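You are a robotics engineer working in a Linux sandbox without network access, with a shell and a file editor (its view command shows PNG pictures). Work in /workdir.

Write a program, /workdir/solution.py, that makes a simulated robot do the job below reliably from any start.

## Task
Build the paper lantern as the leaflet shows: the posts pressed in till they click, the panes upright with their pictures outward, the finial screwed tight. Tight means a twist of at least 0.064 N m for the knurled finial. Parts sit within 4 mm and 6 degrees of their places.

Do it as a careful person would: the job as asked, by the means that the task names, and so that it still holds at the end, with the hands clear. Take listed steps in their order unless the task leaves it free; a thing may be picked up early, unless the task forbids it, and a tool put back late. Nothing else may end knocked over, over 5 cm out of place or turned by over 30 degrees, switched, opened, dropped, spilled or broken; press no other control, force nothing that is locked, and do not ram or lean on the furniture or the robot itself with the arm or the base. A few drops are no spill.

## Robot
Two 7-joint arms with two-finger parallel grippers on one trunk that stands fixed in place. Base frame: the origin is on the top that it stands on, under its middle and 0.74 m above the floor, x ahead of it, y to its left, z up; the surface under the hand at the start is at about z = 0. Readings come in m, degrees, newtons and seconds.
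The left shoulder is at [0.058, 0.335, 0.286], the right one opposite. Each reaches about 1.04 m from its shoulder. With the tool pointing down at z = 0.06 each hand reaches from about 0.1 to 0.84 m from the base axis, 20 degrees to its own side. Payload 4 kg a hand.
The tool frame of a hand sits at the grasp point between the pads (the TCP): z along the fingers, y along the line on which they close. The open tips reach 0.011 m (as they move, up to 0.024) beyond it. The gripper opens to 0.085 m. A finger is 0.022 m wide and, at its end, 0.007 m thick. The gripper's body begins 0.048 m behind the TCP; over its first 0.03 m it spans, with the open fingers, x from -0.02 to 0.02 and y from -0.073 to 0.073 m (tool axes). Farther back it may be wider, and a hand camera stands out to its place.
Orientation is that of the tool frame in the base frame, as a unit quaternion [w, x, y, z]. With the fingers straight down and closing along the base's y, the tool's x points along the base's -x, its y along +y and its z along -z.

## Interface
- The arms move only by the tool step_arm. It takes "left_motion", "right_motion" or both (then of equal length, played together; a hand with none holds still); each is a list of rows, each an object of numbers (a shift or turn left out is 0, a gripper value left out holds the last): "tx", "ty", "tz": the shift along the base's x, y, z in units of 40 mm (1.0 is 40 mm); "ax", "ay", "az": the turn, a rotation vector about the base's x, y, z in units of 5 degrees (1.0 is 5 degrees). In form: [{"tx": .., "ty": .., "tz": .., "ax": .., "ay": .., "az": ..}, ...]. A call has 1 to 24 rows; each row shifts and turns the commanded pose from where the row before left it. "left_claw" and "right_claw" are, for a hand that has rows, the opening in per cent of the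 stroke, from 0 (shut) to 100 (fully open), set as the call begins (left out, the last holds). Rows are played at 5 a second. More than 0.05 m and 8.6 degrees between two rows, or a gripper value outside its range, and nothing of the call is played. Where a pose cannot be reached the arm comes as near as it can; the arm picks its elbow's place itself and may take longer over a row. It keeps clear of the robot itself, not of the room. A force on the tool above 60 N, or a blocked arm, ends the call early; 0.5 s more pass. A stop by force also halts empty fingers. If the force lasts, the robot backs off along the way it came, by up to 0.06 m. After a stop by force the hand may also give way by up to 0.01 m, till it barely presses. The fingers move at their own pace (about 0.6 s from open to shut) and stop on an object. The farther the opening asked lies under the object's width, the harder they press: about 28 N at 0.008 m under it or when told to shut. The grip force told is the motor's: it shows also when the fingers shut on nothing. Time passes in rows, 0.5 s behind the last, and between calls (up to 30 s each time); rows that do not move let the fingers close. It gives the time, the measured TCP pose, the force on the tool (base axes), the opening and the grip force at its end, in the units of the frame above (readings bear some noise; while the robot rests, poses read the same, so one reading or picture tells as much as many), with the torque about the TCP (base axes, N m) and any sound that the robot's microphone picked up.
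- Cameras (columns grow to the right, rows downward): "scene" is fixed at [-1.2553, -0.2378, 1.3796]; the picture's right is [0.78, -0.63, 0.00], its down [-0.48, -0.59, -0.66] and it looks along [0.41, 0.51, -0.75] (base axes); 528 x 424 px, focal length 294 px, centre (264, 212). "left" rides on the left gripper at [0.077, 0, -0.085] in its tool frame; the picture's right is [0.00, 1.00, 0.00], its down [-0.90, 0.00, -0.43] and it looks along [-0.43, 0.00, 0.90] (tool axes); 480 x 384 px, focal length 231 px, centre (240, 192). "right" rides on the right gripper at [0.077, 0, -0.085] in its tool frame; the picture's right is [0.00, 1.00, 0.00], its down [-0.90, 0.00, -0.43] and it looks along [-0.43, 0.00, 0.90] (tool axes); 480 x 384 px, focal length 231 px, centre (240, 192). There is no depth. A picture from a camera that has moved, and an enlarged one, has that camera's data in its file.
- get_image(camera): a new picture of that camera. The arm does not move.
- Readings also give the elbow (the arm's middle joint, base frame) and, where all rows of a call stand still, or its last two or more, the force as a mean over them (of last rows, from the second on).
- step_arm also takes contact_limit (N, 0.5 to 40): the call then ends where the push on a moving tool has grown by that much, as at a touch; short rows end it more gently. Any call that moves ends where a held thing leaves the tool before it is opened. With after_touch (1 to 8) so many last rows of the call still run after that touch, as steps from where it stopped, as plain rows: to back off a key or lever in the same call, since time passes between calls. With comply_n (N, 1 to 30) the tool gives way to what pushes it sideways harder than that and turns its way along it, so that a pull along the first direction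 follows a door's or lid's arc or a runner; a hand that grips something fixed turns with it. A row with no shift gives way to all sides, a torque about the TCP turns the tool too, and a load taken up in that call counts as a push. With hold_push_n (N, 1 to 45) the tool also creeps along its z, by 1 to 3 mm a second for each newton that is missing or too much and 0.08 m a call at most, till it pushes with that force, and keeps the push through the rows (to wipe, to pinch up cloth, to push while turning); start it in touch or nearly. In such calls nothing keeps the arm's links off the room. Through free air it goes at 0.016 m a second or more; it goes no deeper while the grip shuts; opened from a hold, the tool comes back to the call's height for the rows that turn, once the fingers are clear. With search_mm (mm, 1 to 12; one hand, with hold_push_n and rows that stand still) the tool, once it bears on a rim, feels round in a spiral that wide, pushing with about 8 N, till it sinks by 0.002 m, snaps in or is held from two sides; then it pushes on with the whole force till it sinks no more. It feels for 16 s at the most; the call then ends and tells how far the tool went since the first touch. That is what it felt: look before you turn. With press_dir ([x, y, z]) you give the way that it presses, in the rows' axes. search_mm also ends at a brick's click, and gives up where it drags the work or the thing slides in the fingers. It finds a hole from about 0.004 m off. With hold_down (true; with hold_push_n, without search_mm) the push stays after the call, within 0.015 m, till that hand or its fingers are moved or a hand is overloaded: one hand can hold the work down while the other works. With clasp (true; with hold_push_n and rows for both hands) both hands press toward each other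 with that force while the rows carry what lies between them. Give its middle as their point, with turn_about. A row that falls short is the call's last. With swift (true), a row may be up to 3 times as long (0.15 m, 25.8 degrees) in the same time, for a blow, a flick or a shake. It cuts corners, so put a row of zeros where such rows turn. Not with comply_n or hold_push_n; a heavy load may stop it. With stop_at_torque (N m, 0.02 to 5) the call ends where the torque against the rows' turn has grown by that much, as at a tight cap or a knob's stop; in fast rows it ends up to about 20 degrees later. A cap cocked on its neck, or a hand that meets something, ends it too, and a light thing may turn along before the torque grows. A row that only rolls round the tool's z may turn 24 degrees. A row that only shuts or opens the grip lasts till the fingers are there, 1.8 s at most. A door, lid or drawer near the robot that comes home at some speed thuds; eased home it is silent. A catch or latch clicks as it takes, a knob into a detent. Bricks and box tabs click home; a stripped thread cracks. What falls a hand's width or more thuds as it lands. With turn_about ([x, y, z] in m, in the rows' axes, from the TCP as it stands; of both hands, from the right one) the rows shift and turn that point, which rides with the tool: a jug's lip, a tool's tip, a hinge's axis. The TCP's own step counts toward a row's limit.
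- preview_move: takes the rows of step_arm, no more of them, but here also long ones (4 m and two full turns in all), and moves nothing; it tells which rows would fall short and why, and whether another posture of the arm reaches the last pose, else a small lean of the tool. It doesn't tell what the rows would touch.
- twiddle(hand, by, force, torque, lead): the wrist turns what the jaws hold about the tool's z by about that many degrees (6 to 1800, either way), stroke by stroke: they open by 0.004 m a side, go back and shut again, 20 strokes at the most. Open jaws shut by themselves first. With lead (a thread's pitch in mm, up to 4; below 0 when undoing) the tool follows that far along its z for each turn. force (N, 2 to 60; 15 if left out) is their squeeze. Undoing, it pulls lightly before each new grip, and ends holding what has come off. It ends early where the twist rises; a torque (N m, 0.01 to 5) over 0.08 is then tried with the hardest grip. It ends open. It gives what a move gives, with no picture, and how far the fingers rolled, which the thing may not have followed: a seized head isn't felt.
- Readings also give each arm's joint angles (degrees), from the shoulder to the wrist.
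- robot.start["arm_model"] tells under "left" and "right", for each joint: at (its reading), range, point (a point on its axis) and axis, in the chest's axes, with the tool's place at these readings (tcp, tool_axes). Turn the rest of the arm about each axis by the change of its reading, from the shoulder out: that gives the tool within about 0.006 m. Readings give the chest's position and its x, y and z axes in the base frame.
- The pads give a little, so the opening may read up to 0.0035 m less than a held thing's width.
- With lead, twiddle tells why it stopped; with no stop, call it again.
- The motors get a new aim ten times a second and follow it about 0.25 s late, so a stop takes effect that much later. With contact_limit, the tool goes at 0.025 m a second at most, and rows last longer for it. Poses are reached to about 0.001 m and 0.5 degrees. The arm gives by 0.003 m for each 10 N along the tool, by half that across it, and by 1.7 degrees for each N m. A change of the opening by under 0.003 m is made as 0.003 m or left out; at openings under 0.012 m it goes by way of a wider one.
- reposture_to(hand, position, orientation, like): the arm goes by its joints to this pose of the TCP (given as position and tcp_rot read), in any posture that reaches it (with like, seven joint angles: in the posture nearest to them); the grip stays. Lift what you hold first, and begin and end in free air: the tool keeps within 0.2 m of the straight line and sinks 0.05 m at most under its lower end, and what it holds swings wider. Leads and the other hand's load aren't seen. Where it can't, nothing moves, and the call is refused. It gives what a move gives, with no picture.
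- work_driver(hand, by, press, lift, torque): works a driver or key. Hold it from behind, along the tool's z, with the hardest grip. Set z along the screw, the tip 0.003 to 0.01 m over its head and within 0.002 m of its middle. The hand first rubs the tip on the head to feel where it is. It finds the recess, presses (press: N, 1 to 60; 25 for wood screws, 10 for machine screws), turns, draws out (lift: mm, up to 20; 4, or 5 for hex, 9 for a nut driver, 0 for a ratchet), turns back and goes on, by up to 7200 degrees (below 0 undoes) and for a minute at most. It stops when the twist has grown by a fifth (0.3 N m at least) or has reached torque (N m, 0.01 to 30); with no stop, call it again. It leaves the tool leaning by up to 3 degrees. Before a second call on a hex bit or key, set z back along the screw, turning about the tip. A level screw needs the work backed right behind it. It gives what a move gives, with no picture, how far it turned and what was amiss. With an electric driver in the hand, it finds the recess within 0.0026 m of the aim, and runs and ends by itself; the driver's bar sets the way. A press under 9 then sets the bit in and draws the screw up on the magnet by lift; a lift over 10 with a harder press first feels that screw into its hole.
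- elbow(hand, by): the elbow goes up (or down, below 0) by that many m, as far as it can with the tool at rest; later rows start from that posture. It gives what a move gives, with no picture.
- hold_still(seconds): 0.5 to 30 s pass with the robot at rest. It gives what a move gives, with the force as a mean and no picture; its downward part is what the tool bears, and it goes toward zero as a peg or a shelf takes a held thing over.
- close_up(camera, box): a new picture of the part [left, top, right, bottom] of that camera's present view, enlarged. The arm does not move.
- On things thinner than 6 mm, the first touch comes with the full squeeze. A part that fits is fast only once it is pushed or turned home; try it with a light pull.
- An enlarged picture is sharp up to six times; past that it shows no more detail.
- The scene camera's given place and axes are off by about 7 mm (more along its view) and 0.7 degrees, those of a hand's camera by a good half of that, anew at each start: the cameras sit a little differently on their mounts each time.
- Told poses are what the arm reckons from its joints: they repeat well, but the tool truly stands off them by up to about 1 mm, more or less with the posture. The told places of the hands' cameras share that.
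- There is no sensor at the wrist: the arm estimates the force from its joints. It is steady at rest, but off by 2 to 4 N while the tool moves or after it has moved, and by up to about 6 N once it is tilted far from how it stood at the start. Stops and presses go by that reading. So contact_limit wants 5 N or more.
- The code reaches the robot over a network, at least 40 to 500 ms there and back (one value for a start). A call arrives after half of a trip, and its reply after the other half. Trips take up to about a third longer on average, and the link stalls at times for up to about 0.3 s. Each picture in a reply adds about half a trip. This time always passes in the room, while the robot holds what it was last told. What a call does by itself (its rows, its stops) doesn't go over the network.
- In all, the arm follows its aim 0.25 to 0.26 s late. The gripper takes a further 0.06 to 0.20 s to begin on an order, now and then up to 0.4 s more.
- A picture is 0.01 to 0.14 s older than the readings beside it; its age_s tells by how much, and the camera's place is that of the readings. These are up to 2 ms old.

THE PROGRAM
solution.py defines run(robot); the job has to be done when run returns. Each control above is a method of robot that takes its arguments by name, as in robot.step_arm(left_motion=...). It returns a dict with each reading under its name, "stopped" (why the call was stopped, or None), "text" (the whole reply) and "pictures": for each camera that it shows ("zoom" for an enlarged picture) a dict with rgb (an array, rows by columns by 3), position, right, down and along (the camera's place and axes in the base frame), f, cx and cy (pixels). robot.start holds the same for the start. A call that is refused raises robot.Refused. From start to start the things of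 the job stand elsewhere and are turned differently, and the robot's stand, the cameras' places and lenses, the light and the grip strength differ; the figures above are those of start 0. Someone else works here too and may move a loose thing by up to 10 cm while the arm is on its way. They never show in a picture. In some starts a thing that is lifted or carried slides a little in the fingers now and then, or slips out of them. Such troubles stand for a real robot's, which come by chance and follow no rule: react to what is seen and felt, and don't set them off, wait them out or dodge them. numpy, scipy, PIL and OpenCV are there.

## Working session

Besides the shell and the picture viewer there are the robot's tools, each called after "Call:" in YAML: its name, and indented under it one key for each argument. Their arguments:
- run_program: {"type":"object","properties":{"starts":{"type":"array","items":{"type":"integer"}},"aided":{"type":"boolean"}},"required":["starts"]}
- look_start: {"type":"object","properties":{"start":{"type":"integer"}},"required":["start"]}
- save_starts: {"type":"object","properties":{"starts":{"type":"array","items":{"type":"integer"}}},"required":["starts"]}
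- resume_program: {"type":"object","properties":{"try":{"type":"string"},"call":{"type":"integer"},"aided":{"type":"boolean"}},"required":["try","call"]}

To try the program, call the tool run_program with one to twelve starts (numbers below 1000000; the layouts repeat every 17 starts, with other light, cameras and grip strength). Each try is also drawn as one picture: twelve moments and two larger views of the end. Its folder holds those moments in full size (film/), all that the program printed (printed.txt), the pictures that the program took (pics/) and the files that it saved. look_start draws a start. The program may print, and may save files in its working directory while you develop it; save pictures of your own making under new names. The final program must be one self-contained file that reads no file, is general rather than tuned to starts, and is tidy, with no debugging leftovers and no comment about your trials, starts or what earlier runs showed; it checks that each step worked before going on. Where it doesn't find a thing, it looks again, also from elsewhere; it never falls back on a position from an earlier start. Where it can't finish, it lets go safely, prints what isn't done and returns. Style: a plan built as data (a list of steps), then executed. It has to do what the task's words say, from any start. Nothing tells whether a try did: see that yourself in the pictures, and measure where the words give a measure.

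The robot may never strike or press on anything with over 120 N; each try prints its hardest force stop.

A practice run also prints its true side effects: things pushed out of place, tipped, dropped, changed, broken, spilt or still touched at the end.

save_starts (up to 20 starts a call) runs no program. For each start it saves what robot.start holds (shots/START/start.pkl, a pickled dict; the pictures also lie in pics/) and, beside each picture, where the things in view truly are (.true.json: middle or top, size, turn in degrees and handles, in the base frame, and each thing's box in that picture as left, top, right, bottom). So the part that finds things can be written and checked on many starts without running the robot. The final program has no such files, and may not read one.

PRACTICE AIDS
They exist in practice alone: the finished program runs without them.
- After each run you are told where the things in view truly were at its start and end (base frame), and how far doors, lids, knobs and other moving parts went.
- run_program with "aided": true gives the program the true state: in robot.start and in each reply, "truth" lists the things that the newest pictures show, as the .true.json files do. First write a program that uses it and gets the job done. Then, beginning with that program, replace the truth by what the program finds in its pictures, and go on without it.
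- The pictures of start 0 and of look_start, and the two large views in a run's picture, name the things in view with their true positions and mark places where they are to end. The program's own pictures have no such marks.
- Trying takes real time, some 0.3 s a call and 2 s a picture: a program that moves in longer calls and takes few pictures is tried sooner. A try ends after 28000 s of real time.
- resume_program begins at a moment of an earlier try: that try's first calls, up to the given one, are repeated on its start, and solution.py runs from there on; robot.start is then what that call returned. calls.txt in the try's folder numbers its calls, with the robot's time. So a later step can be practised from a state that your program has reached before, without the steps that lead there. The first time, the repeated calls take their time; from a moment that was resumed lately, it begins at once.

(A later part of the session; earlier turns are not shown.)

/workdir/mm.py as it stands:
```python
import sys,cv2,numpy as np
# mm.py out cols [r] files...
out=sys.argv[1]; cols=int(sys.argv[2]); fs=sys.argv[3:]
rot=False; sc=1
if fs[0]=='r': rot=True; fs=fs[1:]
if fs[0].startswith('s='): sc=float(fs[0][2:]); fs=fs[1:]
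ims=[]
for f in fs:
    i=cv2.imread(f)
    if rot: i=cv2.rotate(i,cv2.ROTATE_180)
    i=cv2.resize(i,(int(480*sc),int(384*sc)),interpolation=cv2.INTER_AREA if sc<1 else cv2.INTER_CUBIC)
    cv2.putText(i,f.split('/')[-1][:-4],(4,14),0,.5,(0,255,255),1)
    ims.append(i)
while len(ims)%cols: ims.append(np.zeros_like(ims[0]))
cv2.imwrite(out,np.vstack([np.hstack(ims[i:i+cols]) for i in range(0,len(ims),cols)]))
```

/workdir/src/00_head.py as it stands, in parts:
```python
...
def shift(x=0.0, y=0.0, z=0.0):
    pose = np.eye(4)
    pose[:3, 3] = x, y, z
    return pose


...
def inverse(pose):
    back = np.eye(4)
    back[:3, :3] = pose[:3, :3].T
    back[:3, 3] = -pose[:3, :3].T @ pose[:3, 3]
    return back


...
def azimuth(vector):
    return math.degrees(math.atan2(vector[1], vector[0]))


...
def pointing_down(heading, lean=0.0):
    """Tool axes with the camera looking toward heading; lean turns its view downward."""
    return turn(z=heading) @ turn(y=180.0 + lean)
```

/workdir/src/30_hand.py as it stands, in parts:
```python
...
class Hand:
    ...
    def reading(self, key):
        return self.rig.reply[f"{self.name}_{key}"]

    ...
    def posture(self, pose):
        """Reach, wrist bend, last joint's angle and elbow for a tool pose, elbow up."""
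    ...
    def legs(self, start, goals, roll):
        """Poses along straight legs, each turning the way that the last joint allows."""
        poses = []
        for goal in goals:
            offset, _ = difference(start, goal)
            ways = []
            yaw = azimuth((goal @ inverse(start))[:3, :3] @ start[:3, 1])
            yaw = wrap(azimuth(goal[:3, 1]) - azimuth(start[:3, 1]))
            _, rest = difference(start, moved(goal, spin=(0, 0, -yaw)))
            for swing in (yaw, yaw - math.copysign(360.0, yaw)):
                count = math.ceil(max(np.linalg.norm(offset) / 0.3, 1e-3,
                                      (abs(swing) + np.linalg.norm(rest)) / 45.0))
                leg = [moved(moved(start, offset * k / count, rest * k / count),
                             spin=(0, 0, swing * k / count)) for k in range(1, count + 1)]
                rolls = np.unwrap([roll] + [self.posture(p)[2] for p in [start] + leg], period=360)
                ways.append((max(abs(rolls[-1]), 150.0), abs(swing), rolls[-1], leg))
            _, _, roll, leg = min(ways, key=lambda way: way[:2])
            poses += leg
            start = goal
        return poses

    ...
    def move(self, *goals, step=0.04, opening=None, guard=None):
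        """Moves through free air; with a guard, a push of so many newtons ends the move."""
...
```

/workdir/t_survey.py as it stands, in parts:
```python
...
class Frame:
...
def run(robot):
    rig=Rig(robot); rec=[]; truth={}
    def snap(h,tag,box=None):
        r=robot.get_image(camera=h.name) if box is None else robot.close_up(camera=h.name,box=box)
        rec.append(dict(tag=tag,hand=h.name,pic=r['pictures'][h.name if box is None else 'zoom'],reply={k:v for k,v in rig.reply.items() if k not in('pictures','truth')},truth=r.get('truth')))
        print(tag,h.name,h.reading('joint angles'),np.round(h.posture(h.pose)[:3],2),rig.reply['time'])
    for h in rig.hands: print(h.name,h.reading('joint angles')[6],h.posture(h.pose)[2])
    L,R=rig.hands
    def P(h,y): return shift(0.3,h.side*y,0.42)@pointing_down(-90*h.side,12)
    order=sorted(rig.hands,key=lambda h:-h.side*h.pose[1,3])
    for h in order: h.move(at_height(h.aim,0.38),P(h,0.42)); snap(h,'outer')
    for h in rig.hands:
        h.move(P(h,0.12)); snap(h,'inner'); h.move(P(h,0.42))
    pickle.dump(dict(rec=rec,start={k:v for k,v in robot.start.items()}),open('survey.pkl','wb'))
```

View /workdir/my/a.png

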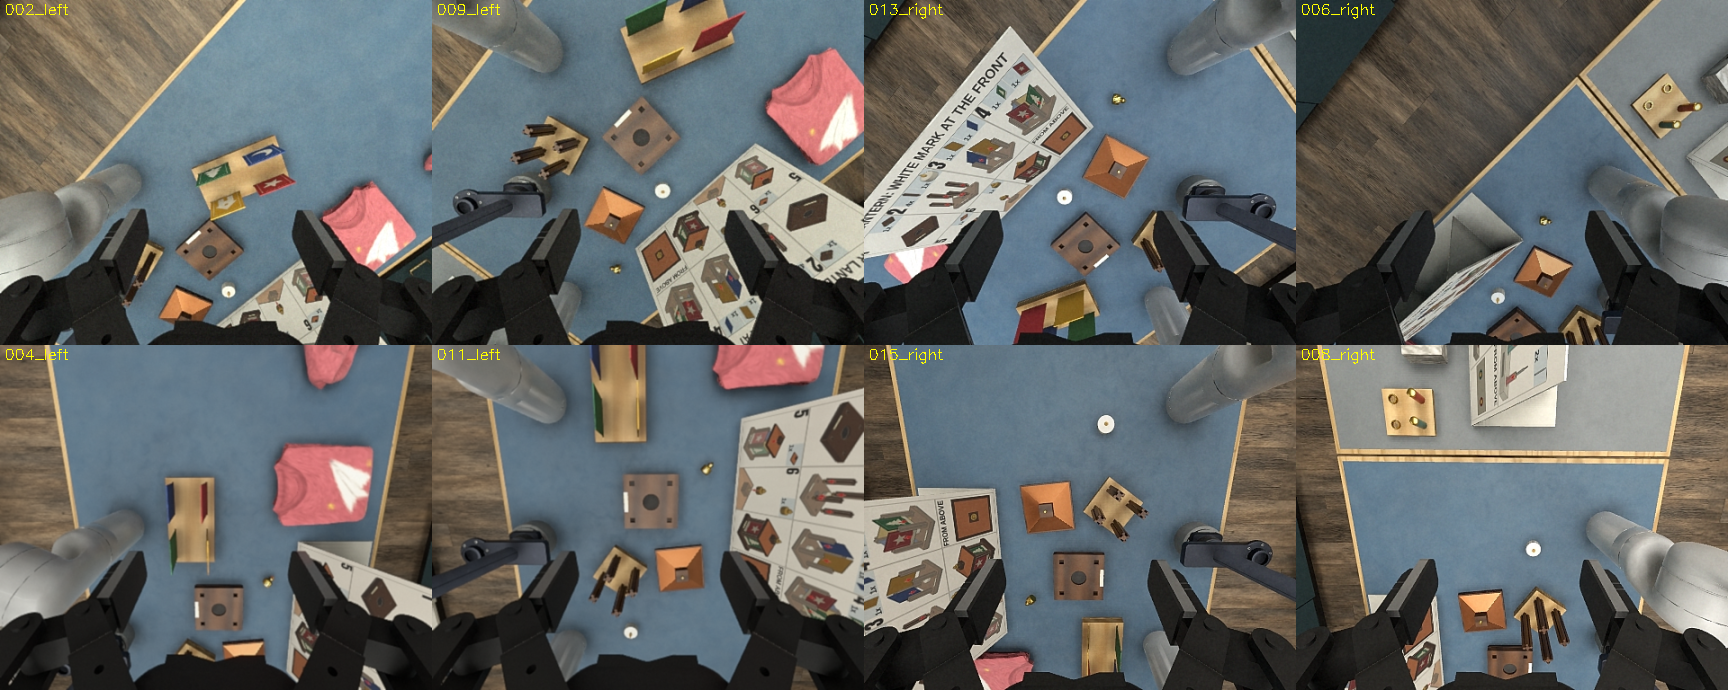

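```bash
cd /workdir && ls runs/008_start2 runs/008_start2/pics | tr '\n' ' '; ls runs/007_start2/pics | tr '\n' ' '; cat lib0.py
```

```text
runs/008_start2: calls.txt film film.png house0.pkl house0.png house1.pkl house1.png house2.pkl house2.png house3.pkl house3.png moon0.pkl moon0.png moon1.pkl moon1.png moon2.pkl moon2.png moon3.pkl moon3.png pics post0.pkl post0.png post1.pkl post1.png post2.pkl post2.png post3.pkl post3.png printed.txt roof1.pkl roof1.png roof2.pkl roof2.png solution.py star0.pkl star0.png star1.pkl star1.png star2.pkl star2.png star3.pkl star3.png tea0.pkl tea0.png tea1.pkl tea1.png tea2.pkl tea2.png tree0.pkl tree0.png tree1.pkl tree1.png tree2.pkl tree2.png tree3.pkl tree3.png  runs/008_start2/pics: 000_left.json 000_left.png 000_right.json 000_right.png 000_scene.json 000_scene.png 010_zoom.json 010_zoom.png 026_zoom.json 026_zoom.png 034_zoom.json 034_zoom.png 039_zoom.json 039_zoom.png 043_zoom.json 043_zoom.png 048_right.json 048_right.png 059_zoom.json 059_zoom.png 073_zoom.json 073_zoom.png 080_left.json 080_left.png 083_zoom.json 083_zoom.png 091_left.json 091_left.png 092_zoom.json 092_zoom.png 093_zoom.json 093_zoom.png 094_zoom.json 094_zoom.png 101_left.json 101_left.png 106_zoom.json 106_zoom.png 114_right.json 114_right.png 115_zoom.json 115_zoom.png 116_zoom.json 116_zoom.png 117_zoom.json 117_zoom.png 124_right.json 124_right.png 129_zoom.json 129_zoom.png 136_left.json 136_left.png 137_zoom.json 137_zoom.png 138_zoom.json 138_zoom.png 139_zoom.json 139_zoom.png 145_left.json 145_left.png 148_zoom.json 148_zoom.png 156_left.json 156_left.png 157_zoom.json 157_zoom.png 158_zoom.json 158_zoom.png 159_zoom.json 159_zoom.png 165_left.json 165_left.png 175_zoom.json 175_zoom.png 179_right.json 179_right.png 180_zoom.json 180_zoom.png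 000_left.json 000_left.png 000_right.json 000_right.png 000_scene.json 000_scene.png 035_zoom.json 035_zoom.png 039_zoom.json 039_zoom.png 042_zoom.json 042_zoom.png 046_zoom.json 046_zoom.png 050_zoom.json 050_zoom.png 053_zoom.json 053_zoom.png 057_zoom.json 057_zoom.png 060_zoom.json 060_zoom.png 067_zoom.json 067_zoom.png 070_zoom.json 070_zoom.png 074_zoom.json 074_zoom.png 077_zoom.json 077_zoom.png 081_zoom.json 081_zoom.png 084_zoom.json 084_zoom.png 088_zoom.json 088_zoom.png 091_zoom.json 091_zoom.png import numpy as np, pickle, math
from scipy.spatial.transform import Rotation as Rot
def q2R(q): return Rot.from_quat([q[1],q[2],q[3],q[0]]).as_matrix()
def Rz(d): return Rot.from_euler('z',d,degrees=True).as_matrix()
def Ry(d): return Rot.from_euler('y',d,degrees=True).as_matrix()
def Rx(d): return Rot.from_euler('x',d,degrees=True).as_matrix()
DOWN=np.diag([-1.,1,-1])
CAMP=np.array([0.077,0,-0.085]); CAMA=np.array([-0.43,0,0.903])
VERB=False
class B:
    def __init__(s,robot):
        s.cmd={}; s.r=robot; s.last=robot.start; s.truth={}; s.n=0; s.note(robot.start)
    def note(s,d):
        if 'left_position' in d: s.last=d
        for t in d.get('truth',[]) or []:
            s.truth.setdefault(t['name'],[])
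        return d
    def pose(s,h): return np.array(s.last[h+'_position']),q2R(s.last[h+'_tcp_rot'])
    def go(s,h,p,R=None,claw=None,step=0.04,hold=0,**kw):
        p0,R0=s.cmd.get(h) or s.pose(h)
        if R is None: R=R0
        d=np.array(p)-p0; rv=np.degrees(Rot.from_matrix(R@R0.T).as_rotvec())
        n=max(1,math.ceil(np.linalg.norm(d)/step),math.ceil(np.linalg.norm(rv)/8))
        rows=[dict(tx=d[0]/n/.04,ty=d[1]/n/.04,tz=d[2]/n/.04,ax=rv[0]/n/5,ay=rv[1]/n/5,az=rv[2]/n/5)]*n+[dict(tx=0)]*hold
        while rows:
            a={h+'_motion':rows[:24]}; rows=rows[24:]
            if claw is not None: a[h+'_claw']=claw
            r=s.note(s.r.step_arm(**a,**kw))
            s.cmd[h]=(np.array(p,float),R)
            if r['stopped']: s.cmd[h]=None; break
        p1,R1=s.pose(h)
        if VERB: print(h,'go',np.round(p,4),'err',np.round((p1-p)*1000,1),round(np.degrees(Rot.from_matrix(R1@R.T).magnitude()),2),'J',s.last[h+'_joint angles'],'F',s.last[h+'_wrist_force'],'w',s.last[h+'_grip_width'],'t',s.last['time'],list(r['pictures']))
        return r
    def cam_at(s,h,target,dist,yaw=0,pitch=0):
        R=Rz(yaw)@Ry(pitch)@DOWN
        c=np.array(target)-dist*(R@CAMA)
        return s.go(h,c-R@CAMP,R,hold=1)
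    def zoom(s,h,box,name):
        r=s.r.close_up(camera=h,box=[int(b) for b in box]); p=r['pictures']['zoom']
        pickle.dump((p,s.last,r.get('truth')),open(name+'.pkl','wb'))
        from PIL import Image
        Image.fromarray(p['rgb']).save(name+'.png'); return r
def zoom_at(b,h,P,half,name):
    p,R=b.pose(h); c=p+R@CAMP
    ax=np.array([[0,1,0],[-0.903,0,-0.43],[-0.43,0,0.903]])@R.T
    v=ax@(np.array(P)-c); u=240+231.3*v[0]/v[2]; w=192+231.3*v[1]/v[2]
    hw=min(240,max(40,half/v[2]*231.3)); hh=hw*.8
    u=min(max(u,hw),480-hw); w=min(max(w,hh),384-hh)
    return b.zoom(h,[u-hw,w-hh,u+hw,w+hh],name)
def brief(r):
    return ' | '.join(l for l in r['text'].split('\n') if not l.startswith(('left_','right_','chest','truth')))[:600]
def show(b,h,r,tag):
    print('  ',tag,'P',r[h+'_position'],'F',r[h+'_wrist_force'],'T',r[h+'_wrist_torque'],'w',r[h+'_grip_width'],r[h+'_grasp_force'],'|',brief(r))
def tr(b,h,names):
    r=b.r.get_image(camera=h)
    for t in r['truth']:
        if any(n in t['name'] for n in names): print('   TRUE',t['name'],t['centre'],t['yaw'],t['tilt'],t['foot_top_z'])

def push(b,h,f,rows=4,**kw):
    r=b.note(b.r.step_arm(**{h+'_motion':[dict(tx=0)]*rows},hold_push_n=f,**kw)); b.cmd[h]=None; return r
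def claw(b,h,c,rows=3):
    return b.note(b.r.step_arm(**{h+'_motion':[dict(tx=0)]*rows,h+'_claw':c}))
def brief(r):
    return ' | '.join(l for l in r['text'].split('\n') if not l.startswith(('left','right','chest','truth')))[:150]
```

```bash
cd /workdir && python3 mm.py my/a.png 4 r s=0.9 runs/008_start2/{post3,tea1,house0,house1,house2,house3,star2,star3,roof1,roof2}.png runs/007_start2/pics/{035,046}_zoom.png
```

```text
(no output)
```

View /workdir/my/a.png

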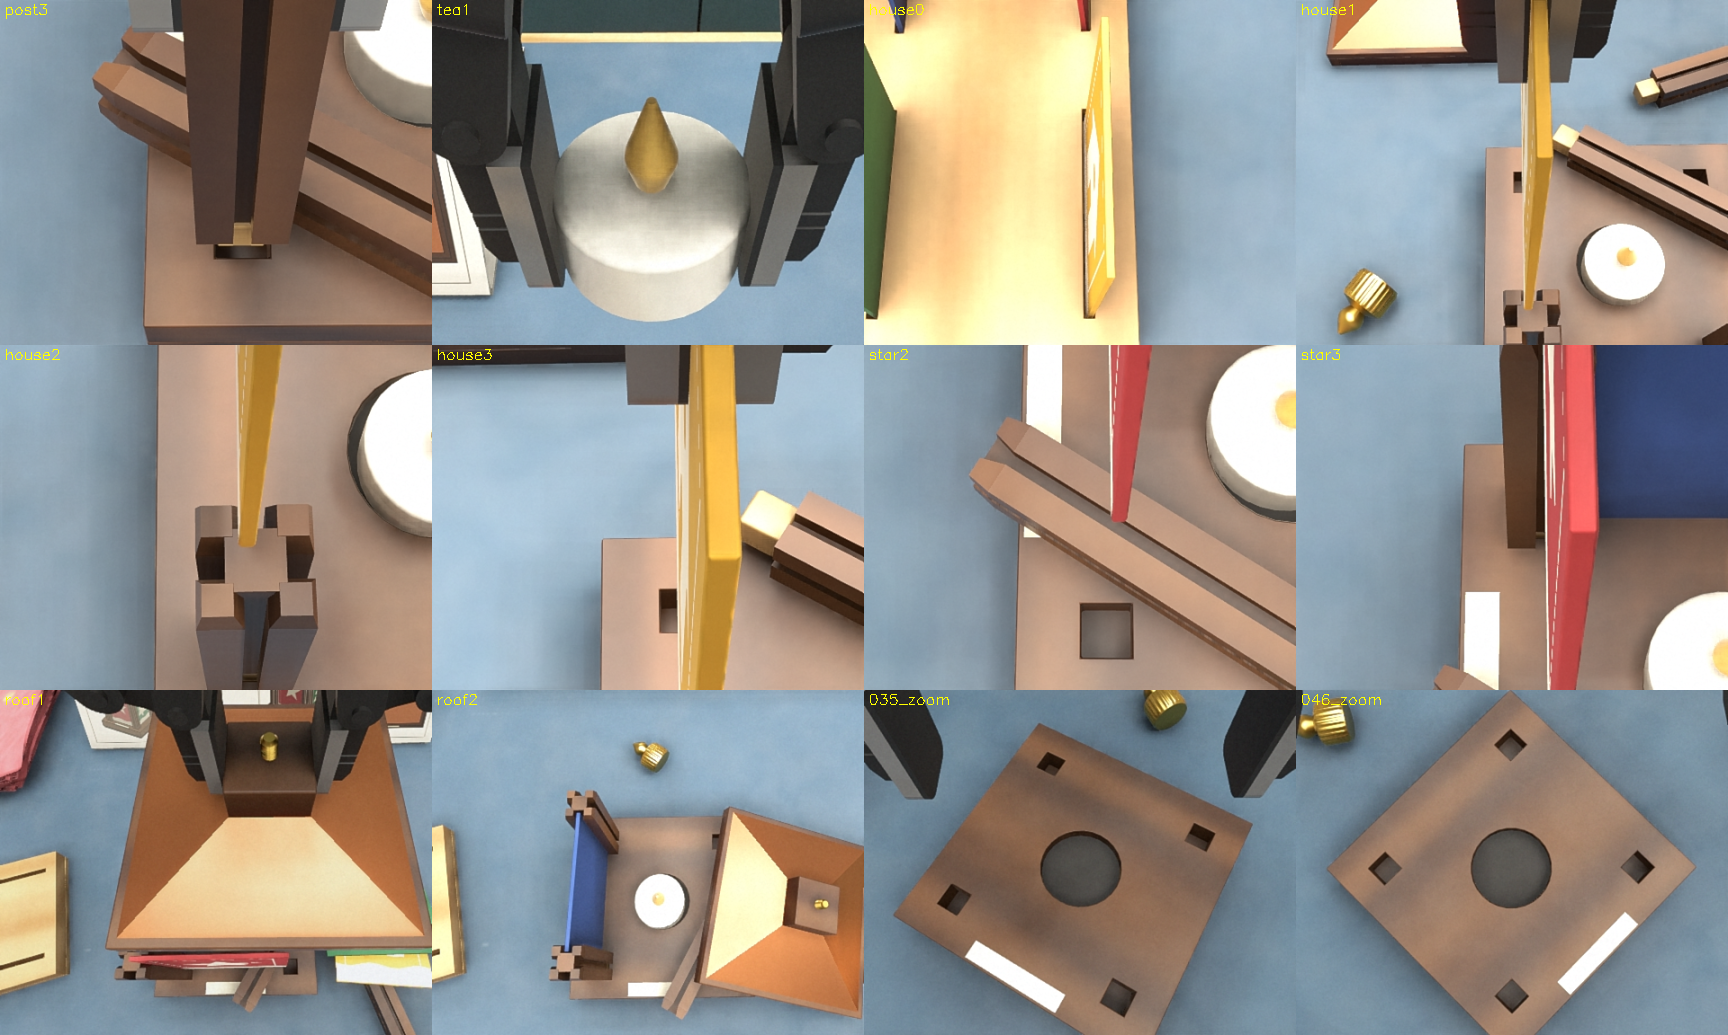

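```bash
cd /workdir && python3 - <<'E'
s=open('src/30_hand.py').read()
s=s.replace("            yaw = azimuth((goal @ inverse(start))[:3, :3] @ start[:3, 1])\n","")
open('src/30_hand.py','w').write(s)
t=open('t_survey.py').read()
t=t.replace("        print(tag,h.name,h.reading('joint angles'),np.round(h.posture(h.pose)[:3],2),rig.reply['time'])\n","")
t=t.replace("    for h in rig.hands: print(h.name,h.reading('joint angles')[6],h.posture(h.pose)[2])\n","")
t=t.replace("def P(h,y): return shift(0.3,h.side*y,0.42)@pointing_down(-90*h.side,12)","def P(h,y): return shift(0.3,h.side*y,0.42)@pointing_down(-90*h.side,12 if y<.3 else 2)")
t=t.replace("0.42)); snap(h,'outer')","0.5)); snap(h,'outer')").replace("h.move(P(h,0.42))","h.move(P(h,0.5))")
open('t_survey.py','w').write(t); print(t)
E
cat src/00_head.py src/30_hand.py t_survey.py > solution.py
```

```text
import pickle
STROKE=0.085; STILL={"tx":0.0}
class Frame:
    def __init__(s,p): s.pose=p
def told_camera(p):
    T=shift(*p['position']); T[:3,:3]=Rotation.from_matrix(np.column_stack([p['right'],p['down'],p['along']])).as_matrix(); return T
def run(robot):
    rig=Rig(robot); rec=[]; truth={}
    def snap(h,tag,box=None):
        r=robot.get_image(camera=h.name) if box is None else robot.close_up(camera=h.name,box=box)
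        rec.append(dict(tag=tag,hand=h.name,pic=r['pictures'][h.name if box is None else 'zoom'],reply={k:v for k,v in rig.reply.items() if k not in('pictures','truth')},truth=r.get('truth')))
    L,R=rig.hands
    def P(h,y): return shift(0.3,h.side*y,0.42)@pointing_down(-90*h.side,12 if y<.3 else 2)
    order=sorted(rig.hands,key=lambda h:-h.side*h.pose[1,3])
    for h in order: h.move(at_height(h.aim,0.38),P(h,0.5)); snap(h,'outer')
    for h in rig.hands:
        h.move(P(h,0.12)); snap(h,'inner'); h.move(P(h,0.5))
    pickle.dump(dict(rec=rec,start={k:v for k,v in robot.start.items()}),open('survey.pkl','wb'))
```

Call:
run_program:
  starts: [102,103,104,105,106,107,108,109,110,111,112,113]
  aided: true

```text
start 102: the program ran to its end; ended at 26 s after 11 calls; force stops 0; side effects: none; picture: runs/012_start102/film.png
truly, at the start (base frame, m): battery tea light middle [0.337, 0.007, 0.019], turned 74.0 degrees; star pane middle [0.427, 0.345, 0.058], turned -157.0 degrees; tree pane middle [0.291, 0.368, 0.058], turned -157.0 degrees; moon pane middle [0.398, 0.413, 0.058], turned -157.0 degrees; house pane middle [0.323, 0.294, 0.058], turned -157.0 degrees; lantern roof middle [0.211, -0.069, 0.029], turned -117.0 degrees; grooved post middle [0.075, 0.158, 0.069], turned -120.0 degrees; grooved post middle [0.127, 0.128, 0.069], turned -120.0 degrees; grooved post middle [0.045, 0.106, 0.069], turned -120.0 degrees; grooved post middle [0.097, 0.076, 0.069], turned -120.0 degrees; knurled finial middle [0.209, -0.229, 0.012], turned 171.0 degrees; leaflet middle [0.483, -0.087, 0.133], turned -135.0 degrees; lantern base middle [0.283, 0.141, 0.013], turned -135.0 degrees; pane rack middle [0.359, 0.356, 0.011], turned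 -157.0 degrees; post rack middle [0.086, 0.117, 0.011], turned -120.0 degrees; folded pink t-shirt middle [0.689, 0.209, 0.031], turned 46.0 degrees
truly, at the end (base frame, m): battery tea light middle [0.337, 0.007, 0.019], turned 74.0 degrees; star pane middle [0.427, 0.345, 0.058], turned -157.0 degrees; tree pane middle [0.291, 0.368, 0.058], turned -157.0 degrees; moon pane middle [0.398, 0.413, 0.058], turned -157.0 degrees; house pane middle [0.323, 0.294, 0.058], turned -157.0 degrees; lantern roof middle [0.211, -0.069, 0.029], turned -117.0 degrees; grooved post middle [0.075, 0.158, 0.069], turned -120.0 degrees; grooved post middle [0.127, 0.128, 0.069], turned -120.0 degrees; grooved post middle [0.045, 0.106, 0.069], turned -120.0 degrees; grooved post middle [0.097, 0.076, 0.069], turned -120.0 degrees; knurled finial middle [0.209, -0.229, 0.012], turned 171.0 degrees; pane rack middle [0.359, 0.356, 0.011], turned -157.0 degrees

start 103: the program ran to its end; ended at 24 s after 11 calls; force stops 0; side effects: none; picture: runs/012_start103/film.png
truly, at the start (base frame, m): star pane middle [0.268, 0.406, 0.058], turned -90.0 degrees; tree pane middle [0.194, 0.29, 0.058], turned -90.0 degrees; moon pane middle [0.194, 0.406, 0.058], turned -90.0 degrees; house pane middle [0.274, 0.29, 0.058], turned -90.0 degrees; lantern roof middle [0.378, -0.084, 0.029], turned -174.0 degrees; grooved post middle [0.211, -0.047, 0.069], turned -126.0 degrees; grooved post middle [0.26, -0.082, 0.069], turned -126.0 degrees; grooved post middle [0.176, -0.096, 0.069], turned -126.0 degrees; grooved post middle [0.225, -0.131, 0.069], turned -126.0 degrees; knurled finial middle [0.437, 0.182, 0.012], turned 46.0 degrees; leaflet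 middle [0.604, 0.08, 0.133], turned -90.0 degrees; folded pink t-shirt middle [0.539, 0.435, 0.031], turned 91.0 degrees; post rack middle [0.218, -0.089, 0.011], turned -126.0 degrees; folded pink t-shirt middle [0.54, 0.444, 0.01], turned 89.0 degrees; lantern base middle [0.3, 0.1, 0.013], turned -90.0 degrees; pane rack middle [0.231, 0.348, 0.011], turned -90.0 degrees
truly, at the end (base frame, m): battery tea light middle [0.242, -0.277, 0.019], turned 176.0 degrees; star pane middle [0.268, 0.406, 0.058], turned -90.0 degrees; tree pane middle [0.194, 0.29, 0.058], turned -90.0 degrees; moon pane middle [0.194, 0.406, 0.058], turned -90.0 degrees; house pane middle [0.274, 0.29, 0.058], turned -90.0 degrees; lantern roof middle [0.378, -0.084, 0.029], turned -174.0 degrees; grooved post middle [0.211, -0.047, 0.069], turned -126.0 degrees; grooved post middle [0.26, -0.082, 0.069], turned -126.0 degrees; grooved post middle [0.176, -0.096, 0.069], turned -126.0 degrees; grooved post middle [0.225, -0.131, 0.069], turned -126.0 degrees; knurled finial middle [0.437, 0.182, 0.012], turned 46.0 degrees; teal pen cap middle [0.501, -0.574, 0.036], turned 90.0 degrees; leaflet middle [0.297, -0.785, 0.133], turned 90.0 degrees; pane rack middle [0.231, 0.348, 0.011], turned -90.0 degrees

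start 104: the program ran to its end; ended at 33 s after 12 calls; force stops 0; side effects: none; picture: runs/012_start104/film.png
truly, at the start (base frame, m): battery tea light middle [0.421, -0.314, 0.019], turned 31.0 degrees; star pane middle [0.302, 0.34, 0.058], turned -75.0 degrees; tree pane middle [0.26, 0.208, 0.058], turned -75.0 degrees; moon pane middle [0.23, 0.32, 0.058], turned -75.0 degrees; house pane middle [0.337, 0.229, 0.058], turned -75.0 degrees; lantern roof middle [0.405, -0.201, 0.029], turned -90.0 degrees; grooved post middle [0.196, -0.26, 0.069], turned -67.0 degrees; grooved post middle [0.251, -0.236, 0.069], turned -67.0 degrees; grooved post middle [0.22, -0.315, 0.069], turned -67.0 degrees; grooved post middle [0.275, -0.291, 0.069], turned -67.0 degrees; knurled finial middle [0.43, 0.017, 0.012], turned 55.0 degrees; leaflet middle [0.604, -0.02, 0.133], turned -90.0 degrees; post rack middle [0.236, -0.275, 0.011], turned -67.0 degrees; folded pink t-shirt middle [0.539, 0.335, 0.031], turned 91.0 degrees; lantern base middle [0.3, 0.0, 0.013], turned -90.0 degrees; folded pink t-shirt middle [0.54, 0.343, 0.01], turned 89.0 degrees
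truly, at the end (base frame, m): battery tea light middle [0.421, -0.314, 0.019], turned 31.0 degrees; star pane middle [0.302, 0.34, 0.058], turned -75.0 degrees; tree pane middle [0.26, 0.208, 0.058], turned -75.0 degrees; moon pane middle [0.23, 0.32, 0.058], turned -75.0 degrees; house pane middle [0.337, 0.229, 0.058], turned -75.0 degrees; lantern roof middle [0.405, -0.201, 0.029], turned -90.0 degrees; grooved post middle [0.196, -0.26, 0.069], turned -67.0 degrees; grooved post middle [0.251, -0.236, 0.069], turned -67.0 degrees; grooved post middle [0.22, -0.315, 0.069], turned -67.0 degrees; grooved post middle [0.275, -0.291, 0.069], turned -67.0 degrees; knurled finial middle [0.43, 0.017, 0.012], turned 55.0 degrees

start 105: the program ran to its end; ended at 30 s after 12 calls; force stops 0; side effects: none; picture: runs/012_start105/film.png
truly, at the start (base frame, m): star pane middle [0.365, 0.336, 0.058], turned -94.0 degrees; tree pane middle [0.284, 0.225, 0.058], turned -94.0 degrees; moon pane middle [0.291, 0.341, 0.058], turned -94.0 degrees; house pane middle [0.364, 0.22, 0.058], turned -94.0 degrees; lantern roof middle [0.366, -0.213, 0.029], turned -105.0 degrees; grooved post middle [0.177, -0.227, 0.069], turned -103.0 degrees; grooved post middle [0.235, -0.241, 0.069], turned -103.0 degrees; grooved post middle [0.163, -0.286, 0.069], turned -103.0 degrees; grooved post middle [0.222, -0.299, 0.069], turned -103.0 degrees; knurled finial middle [0.407, -0.074, 0.012], turned -117.0 degrees; pane rack middle [0.324, 0.28, 0.011], turned -94.0 degrees; folded pink t-shirt middle [0.539, 0.335, 0.031], turned 91.0 degrees; folded pink t-shirt middle [0.54, 0.344, 0.01], turned 89.0 degrees; leaflet middle [0.604, -0.02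, 0.133], turned -90.0 degrees; lantern base middle [0.3, 0.0, 0.013], turned -90.0 degrees; post rack middle [0.199, -0.263, 0.011], turned -103.0 degrees
truly, at the end (base frame, m): battery tea light middle [0.123, 0.056, 0.019], turned -147.0 degrees; star pane middle [0.365, 0.336, 0.058], turned -94.0 degrees; tree pane middle [0.284, 0.225, 0.058], turned -94.0 degrees; moon pane middle [0.291, 0.341, 0.058], turned -94.0 degrees; house pane middle [0.364, 0.22, 0.058], turned -94.0 degrees; lantern roof middle [0.366, -0.213, 0.029], turned -105.0 degrees; grooved post middle [0.177, -0.227, 0.069], turned -103.0 degrees; grooved post middle [0.235, -0.241, 0.069], turned -103.0 degrees; grooved post middle [0.163, -0.286, 0.069], turned -103.0 degrees; grooved post middle [0.222, -0.299, 0.069], turned -103.0 degrees; knurled finial middle [0.407, -0.074, 0.012], turned -117.0 degrees

start 106: the program ran to its end; ended at 33 s after 12 calls; force stops 0; side effects: none; picture: runs/012_start106/film.png
truly, at the start (base frame, m): battery tea light middle [0.424, -0.031, 0.019], turned 100.0 degrees; star pane middle [0.246, 0.296, 0.058], turned -85.0 degrees; tree pane middle [0.182, 0.174, 0.058], turned -85.0 degrees; moon pane middle [0.172, 0.289, 0.058], turned -85.0 degrees; house pane middle [0.262, 0.181, 0.058], turned -85.0 degrees; lantern roof middle [0.414, -0.256, 0.029], turned -87.0 degrees; grooved post middle [0.239, -0.281, 0.069], turned -83.0 degrees; grooved post middle [0.299, -0.274, 0.069], turned -83.0 degrees; grooved post middle [0.246, -0.34, 0.069], turned -83.0 degrees; grooved post middle [0.306, -0.333, 0.069], turned -83.0 degrees; leaflet middle [0.604, -0.02, 0.133], turned -90.0 degrees; post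 rack middle [0.272, -0.307, 0.011], turned -83.0 degrees; lantern base middle [0.3, 0.0, 0.013], turned -90.0 degrees; folded pink t-shirt middle [0.539, 0.335, 0.031], turned 91.0 degrees; folded pink t-shirt middle [0.54, 0.344, 0.01], turned 89.0 degrees; pane rack middle [0.214, 0.235, 0.011], turned -85.0 degrees
truly, at the end (base frame, m): battery tea light middle [0.424, -0.031, 0.019], turned 100.0 degrees; star pane middle [0.246, 0.296, 0.058], turned -85.0 degrees; tree pane middle [0.182, 0.174, 0.058], turned -85.0 degrees; moon pane middle [0.172, 0.289, 0.058], turned -85.0 degrees; house pane middle [0.262, 0.181, 0.058], turned -85.0 degrees; lantern roof middle [0.414, -0.256, 0.029], turned -87.0 degrees; grooved post middle [0.239, -0.281, 0.069], turned -83.0 degrees; grooved post middle [0.299, -0.274, 0.069], turned -83.0 degrees; grooved post middle [0.246, -0.34, 0.069], turned -83.0 degrees; grooved post middle [0.306, -0.333, 0.069], turned -83.0 degrees; knurled finial middle [0.06, -0.132, 0.012], turned -56.0 degrees

start 107: the program ran to its end; ended at 25 s after 11 calls; force stops 0; side effects: none; picture: runs/012_start107/film.png
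truly, at the start (base frame, m): battery tea light middle [0.253, -0.354, 0.019], turned -79.0 degrees; tree pane middle [0.186, 0.202, 0.058], turned -101.0 degrees; moon pane middle [0.208, 0.316, 0.058], turned -101.0 degrees; house pane middle [0.264, 0.187, 0.058], turned -101.0 degrees; lantern roof middle [0.417, -0.19, 0.029], turned 179.0 degrees; grooved post middle [0.219, -0.247, 0.069], turned -122.0 degrees; grooved post middle [0.269, -0.279, 0.069], turned -122.0 degrees; leaflet middle [0.593, -0.025, 0.133], turned -90.0 degrees; teal pen cap middle [0.501, -0.674, 0.036], turned 90.0 degrees; lantern base middle [0.3, 0.0, 0.013], turned -90.0 degrees; brass ring middle [0.56, -0.674, 0.016], turned 90.0 degrees; peg board middle [0.53, -0.7, 0.012], turned 90.0 degrees; folded pink t-shirt middle [0.539, 0.335, 0.031], turned 91.0 degrees; folded pink t-shirt middle [0.54, 0.344, 0.01], turned 89.0 degrees; post rack middle [0.26, -0.237, 0.011], turned -122.0 degrees
truly, at the end (base frame, m): battery tea light middle [0.253, -0.354, 0.019], turned -79.0 degrees; star pane middle [0.281, 0.302, 0.058], turned -101.0 degrees; tree pane middle [0.186, 0.202, 0.058], turned -101.0 degrees; moon pane middle [0.208, 0.316, 0.058], turned -101.0 degrees; house pane middle [0.264, 0.187, 0.058], turned -101.0 degrees; lantern roof middle [0.417, -0.19, 0.029], turned 179.0 degrees; grooved post middle [0.25, -0.196, 0.069], turned -122.0 degrees; grooved post middle [0.301, -0.228, 0.069], turned -122.0 degrees; grooved post middle [0.219, -0.247, 0.069], turned -122.0 degrees; grooved post middle [0.269, -0.279, 0.069], turned -122.0 degrees; knurled finial middle [0.072, -0.097, 0.012], turned 137.0 degrees

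start 108: the program ran to its end; ended at 31 s after 12 calls; force stops 0; side effects: none; picture: runs/012_start108/film.png
truly, at the start (base frame, m): star pane middle [0.288, 0.358, 0.058], turned -98.0 degrees; tree pane middle [0.198, 0.253, 0.058], turned -98.0 degrees; moon pane middle [0.214, 0.368, 0.058], turned -98.0 degrees; house pane middle [0.277, 0.242, 0.058], turned -98.0 degrees; lantern roof middle [0.35, -0.175, 0.029], turned -80.0 degrees; grooved post middle [0.059, -0.129, 0.069], turned -73.0 degrees; grooved post middle [0.116, -0.111, 0.069], turned -73.0 degrees; grooved post middle [0.077, -0.186, 0.069], turned -73.0 degrees; grooved post middle [0.134, -0.168, 0.069], turned -73.0 degrees; knurled finial middle [0.366, 0.077, 0.012], turned -53.0 degrees; leaflet middle [0.554, 0.03, 0.133], turned -90.0 degrees; lantern base middle [0.25, 0.05, 0.013], turned -90.0 degrees; folded pink t-shirt middle [0.489, 0.385, 0.031], turned 91.0 degrees; pane rack middle [0.243, 0.306, 0.011], turned -98.0 degrees; folded pink t-shirt middle [0.49, 0.393, 0.01], turned 89.0 degrees; post rack middle [0.097, -0.148, 0.011], turned -73.0 degrees
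truly, at the end (base frame, m): battery tea light middle [0.181, -0.292, 0.019], turned 179.0 degrees; star pane middle [0.288, 0.358, 0.058], turned -98.0 degrees; tree pane middle [0.198, 0.253, 0.058], turned -98.0 degrees; moon pane middle [0.214, 0.368, 0.058], turned -98.0 degrees; house pane middle [0.277, 0.242, 0.058], turned -98.0 degrees; lantern roof middle [0.35, -0.175, 0.029], turned -80.0 degrees; grooved post middle [0.059, -0.129, 0.069], turned -73.0 degrees; grooved post middle [0.116, -0.111, 0.069], turned -73.0 degrees; grooved post middle [0.077, -0.186, 0.069], turned -73.0 degrees; grooved post middle [0.134, -0.168, 0.069], turned -73.0 degrees; knurled finial middle [0.366, 0.077, 0.012], turned -53.0 degrees; teal pen cap middle [0.451, -0.624, 0.036], turned 90.0 degrees; folded pink t-shirt middle [0.489, 0.385, 0.031], turned 91.0 degrees

start 109: the program ran to its end; ended at 30 s after 12 calls; force stops 0; side effects: none; picture: runs/012_start109/film.png
truly, at the start (base frame, m): battery tea light middle [0.38, -0.123, 0.019], turned 150.0 degrees; star pane middle [0.278, 0.317, 0.058], turned -58.0 degrees; tree pane middle [0.276, 0.179, 0.058], turned -58.0 degrees; moon pane middle [0.215, 0.278, 0.058], turned -58.0 degrees; house pane middle [0.344, 0.221, 0.058], turned -58.0 degrees; lantern roof middle [0.424, -0.25, 0.029], turned -83.0 degrees; grooved post middle [0.253, -0.238, 0.069], turned -107.0 degrees; grooved post middle [0.31, -0.256, 0.069], turned -107.0 degrees; grooved post middle [0.235, -0.295, 0.069], turned -107.0 degrees; grooved post middle [0.292, -0.313, 0.069], turned -107.0 degrees; knurled finial middle [0.173, -0.003, 0.012], turned -140.0 degrees; post rack middle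 [0.272, -0.275, 0.011], turned -107.0 degrees; lantern base middle [0.3, 0.0, 0.013], turned -90.0 degrees; leaflet middle [0.604, -0.02, 0.133], turned -90.0 degrees; pane rack middle [0.277, 0.248, 0.011], turned -58.0 degrees; folded pink t-shirt middle [0.539, 0.335, 0.031], turned 91.0 degrees
truly, at the end (base frame, m): battery tea light middle [0.38, -0.123, 0.019], turned 150.0 degrees; star pane middle [0.278, 0.317, 0.058], turned -58.0 degrees; tree pane middle [0.276, 0.179, 0.058], turned -58.0 degrees; moon pane middle [0.215, 0.278, 0.058], turned -58.0 degrees; house pane middle [0.344, 0.221, 0.058], turned -58.0 degrees; lantern roof middle [0.424, -0.25, 0.029], turned -83.0 degrees; grooved post middle [0.253, -0.238, 0.069], turned -107.0 degrees; grooved post middle [0.31, -0.256, 0.069], turned -107.0 degrees; grooved post middle [0.235, -0.295, 0.069], turned -107.0 degrees; grooved post middle [0.292, -0.313, 0.069], turned -107.0 degrees; knurled finial middle [0.173, -0.003, 0.012], turned -140.0 degrees

start 110: the program ran to its end; ended at 32 s after 12 calls; force stops 0; side effects: none; picture: runs/012_start110/film.png
truly, at the start (base frame, m): battery tea light middle [0.323, -0.302, 0.019], turned -164.0 degrees; star pane middle [0.355, 0.395, 0.058], turned -108.0 degrees; tree pane middle [0.249, 0.307, 0.058], turned -108.0 degrees; moon pane middle [0.284, 0.417, 0.058], turned -108.0 degrees; house pane middle [0.325, 0.282, 0.058], turned -108.0 degrees; lantern roof middle [0.422, -0.115, 0.029], turned -88.0 degrees; grooved post middle [0.249, -0.11, 0.069], turned -83.0 degrees; grooved post middle [0.309, -0.103, 0.069], turned -83.0 degrees; grooved post middle [0.256, -0.17, 0.069], turned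 -83.0 degrees; grooved post middle [0.315, -0.163, 0.069], turned -83.0 degrees; knurled finial middle [0.32, -0.016, 0.012], turned 34.0 degrees; leaflet middle [0.604, 0.08, 0.133], turned -90.0 degrees; lantern base middle [0.3, 0.1, 0.013], turned -90.0 degrees; post rack middle [0.282, -0.137, 0.011], turned -83.0 degrees; pane rack middle [0.302, 0.351, 0.011], turned -108.0 degrees; folded pink t-shirt middle [0.539, 0.435, 0.031], turned 91.0 degrees
truly, at the end (base frame, m): battery tea light middle [0.323, -0.302, 0.019], turned -164.0 degrees; star pane middle [0.355, 0.395, 0.058], turned -108.0 degrees; tree pane middle [0.249, 0.307, 0.058], turned -108.0 degrees; moon pane middle [0.284, 0.417, 0.058], turned -108.0 degrees; house pane middle [0.325, 0.282, 0.058], turned -108.0 degrees; lantern roof middle [0.422, -0.115, 0.029], turned -88.0 degrees; grooved post middle [0.249, -0.11, 0.069], turned -83.0 degrees; grooved post middle [0.309, -0.103, 0.069], turned -83.0 degrees; grooved post middle [0.256, -0.17, 0.069], turned -83.0 degrees; grooved post middle [0.315, -0.163, 0.069], turned -83.0 degrees; knurled finial middle [0.32, -0.016, 0.012], turned 34.0 degrees; teal pen cap middle [0.501, -0.574, 0.036], turned 90.0 degrees; pane rack middle [0.302, 0.351, 0.011], turned -108.0 degrees; leaflet middle [0.297, -0.785, 0.133], turned 90.0 degrees

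start 111: the program ran to its end; ended at 25 s after 11 calls; force stops 0; side effects: none; picture: runs/012_start111/film.png
truly, at the start (base frame, m): battery tea light middle [0.423, -0.183, 0.019], turned 80.0 degrees; star pane middle [0.204, 0.207, 0.058], turned -64.0 degrees; tree pane middle [0.189, 0.07, 0.058], turned -64.0 degrees; moon pane middle [0.137, 0.174, 0.058], turned -64.0 degrees; house pane middle [0.26, 0.105, 0.058], turned -64.0 degrees; lantern roof middle [0.413, -0.332, 0.029], turned -170.0 degrees; grooved post middle [0.201, -0.294, 0.069], turned -63.0 degrees; grooved post middle [0.254, -0.267, 0.069], turned -63.0 degrees; grooved post middle [0.228, -0.347, 0.069], turned -63.0 degrees; grooved post middle [0.281, -0.32, 0.069], turned -63.0 degrees; knurled finial middle [0.253, -0.437, 0.012], turned -125.0 degrees; lantern base middle [0.3, -0.1, 0.013], turned -90.0 degrees; leaflet middle [0.604, -0.12, 0.133], turned -90.0 degrees; pane rack middle [0.196, 0.138, 0.011], turned -64.0 degrees; teal pen cap middle [0.501, -0.774, 0.036], turned 90.0 degrees; folded pink t-shirt middle [0.539, 0.235, 0.031], turned 91.0 degrees
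truly, at the end (base frame, m): battery tea light middle [0.423, -0.183, 0.019], turned 80.0 degrees; star pane middle [0.204, 0.207, 0.058], turned -64.0 degrees; tree pane middle [0.189, 0.07, 0.058], turned -64.0 degrees; moon pane middle [0.137, 0.174, 0.058], turned -64.0 degrees; house pane middle [0.26, 0.105, 0.058], turned -64.0 degrees; lantern roof middle [0.413, -0.332, 0.029], turned -170.0 degrees; grooved post middle [0.201, -0.294, 0.069], turned -63.0 degrees; grooved post middle [0.254, -0.267, 0.069], turned -63.0 degrees; grooved post middle [0.228, -0.347, 0.069], turned -63.0 degrees; grooved post middle [0.281, -0.32, 0.069], turned -63.0 degrees; knurled finial middle [0.253, -0.437, 0.012], turned -125.0 degrees

start 112: the program ran to its end; ended at 31 s after 12 calls; force stops 0; side effects: none; picture: runs/012_start112/film.png
truly, at the start (base frame, m): battery tea light middle [0.446, -0.02, 0.019], turned 62.0 degrees; star pane middle [0.246, 0.321, 0.058], turned -74.0 degrees; tree pane middle [0.207, 0.189, 0.058], turned -74.0 degrees; moon pane middle [0.175, 0.301, 0.058], turned -74.0 degrees; house pane middle [0.284, 0.212, 0.058], turned -74.0 degrees; lantern roof middle [0.419, -0.251, 0.029], turned -89.0 degrees; grooved post middle [0.252, -0.141, 0.069], turned -110.0 degrees; grooved post middle [0.308, -0.161, 0.069], turned -110.0 degrees; grooved post middle [0.231, -0.197, 0.069], turned -110.0 degrees; grooved post middle [0.288, -0.218, 0.069], turned -110.0 degrees; folded pink t-shirt middle [0.539, 0.335, 0.031], turned 91.0 degrees; folded pink t-shirt middle [0.54, 0.343, 0.01], turned 89.0 degrees; leaflet middle [0.604, -0.02, 0.133], turned -90.0 degrees; post rack middle [0.27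, -0.179, 0.011], turned -110.0 degrees; pane rack middle [0.227, 0.255, 0.011], turned -74.0 degrees; lantern base middle [0.3, 0.0, 0.013], turned -90.0 degrees
truly, at the end (base frame, m): battery tea light middle [0.446, -0.02, 0.019], turned 62.0 degrees; star pane middle [0.246, 0.321, 0.058], turned -74.0 degrees; tree pane middle [0.207, 0.189, 0.058], turned -74.0 degrees; moon pane middle [0.175, 0.301, 0.058], turned -74.0 degrees; house pane middle [0.284, 0.212, 0.058], turned -74.0 degrees; lantern roof middle [0.419, -0.251, 0.029], turned -89.0 degrees; grooved post middle [0.252, -0.141, 0.069], turned -110.0 degrees; grooved post middle [0.308, -0.161, 0.069], turned -110.0 degrees; grooved post middle [0.231, -0.197, 0.069], turned -110.0 degrees; grooved post middle [0.288, -0.218, 0.069], turned -110.0 degrees; knurled finial middle [0.164, 0.076, 0.012], turned -11.0 degrees

start 113: the program ran to its end; ended at 32 s after 12 calls; force stops 0; side effects: none; picture: runs/012_start113/film.png
truly, at the start (base frame, m): battery tea light middle [0.195, 0.117, 0.019], turned -164.0 degrees; star pane middle [0.27, 0.354, 0.058], turned -67.0 degrees; moon pane middle [0.202, 0.326, 0.058], turned -67.0 degrees; house pane middle [0.321, 0.25, 0.058], turned -67.0 degrees; lantern roof middle [0.411, -0.245, 0.029], turned -162.0 degrees; grooved post middle [0.162, -0.122, 0.069], turned -78.0 degrees; grooved post middle [0.221, -0.11, 0.069], turned -78.0 degrees; grooved post middle [0.175, -0.181, 0.069], turned -78.0 degrees; grooved post middle [0.234, -0.168, 0.069], turned -78.0 degrees; knurled finial middle [0.436, 0.02, 0.012], turned -177.0 degrees; leaflet middle [0.604, -0.02, 0.133], turned -90.0 degrees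; folded pink t-shirt middle [0.539, 0.335, 0.031], turned 91.0 degrees; folded pink t-shirt middle [0.54, 0.343, 0.01], turned 89.0 degrees; lantern base middle [0.3, 0.0, 0.013], turned -90.0 degrees; pane rack middle [0.259, 0.287, 0.011], turned -67.0 degrees; post rack middle [0.198, -0.145, 0.011], turned -78.0 degrees
truly, at the end (base frame, m): battery tea light middle [0.195, 0.117, 0.019], turned -164.0 degrees; star pane middle [0.27, 0.354, 0.058], turned -67.0 degrees; tree pane middle [0.247, 0.219, 0.058], turned -67.0 degrees; moon pane middle [0.202, 0.326, 0.058], turned -67.0 degrees; house pane middle [0.321, 0.25, 0.058], turned -67.0 degrees; lantern roof middle [0.411, -0.245, 0.029], turned -162.0 degrees; grooved post middle [0.162, -0.122, 0.069], turned -78.0 degrees; grooved post middle [0.221, -0.11, 0.069], turned -78.0 degrees; grooved post middle [0.175, -0.181, 0.069], turned -78.0 degrees; grooved post middle [0.234, -0.168, 0.069], turned -78.0 degrees; knurled finial middle [0.436, 0.02, 0.012], turned -177.0 degrees
```

```bash
cd /workdir && cat > dat.py <<'E'
import pickle,glob,json,numpy as np
def layout(s):
    T={}
    for f in glob.glob(f'shots/{s%17}/pics/*.true.json'):
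        for t in json.load(open(f))['things']: T[(t['name'],round(t['centre'][0],2),round(t['centre'][1],2))]=t
    return T
def survey(s):
    d=pickle.load(open(sorted(glob.glob(f'runs/*_start{s}/survey.pkl'))[-1],'rb'))
    T={}
    for r in d['rec']+[d['start']]:
        for t in r['truth']:
            if not any(u['name']==t['name'] and np.linalg.norm(np.subtract(u['centre'],t['centre']))<.005 for u in T.values()): T[len(T)]=t
    return d,list(T.values())
E
python3 - <<'E'
import dat,cv2,numpy as np
ims=[]
for s in range(102,114):
    d,T=dat.survey(s)
    ims.append(cv2.resize(d['rec'][2+s%2]['pic']['rgb'][...,::-1],None,fx=.9,fy=.9,interpolation=cv2.INTER_AREA))
cv2.imwrite('my/a.png',np.vstack([np.hstack(ims[i:i+4]) for i in (0,4,8)]))
print(d['rec'][0]['pic'].keys())
E
```

```text
dict_keys(['position', 'right', 'down', 'along', 'f', 'cx', 'cy', 'age_s', 'rgb'])
```

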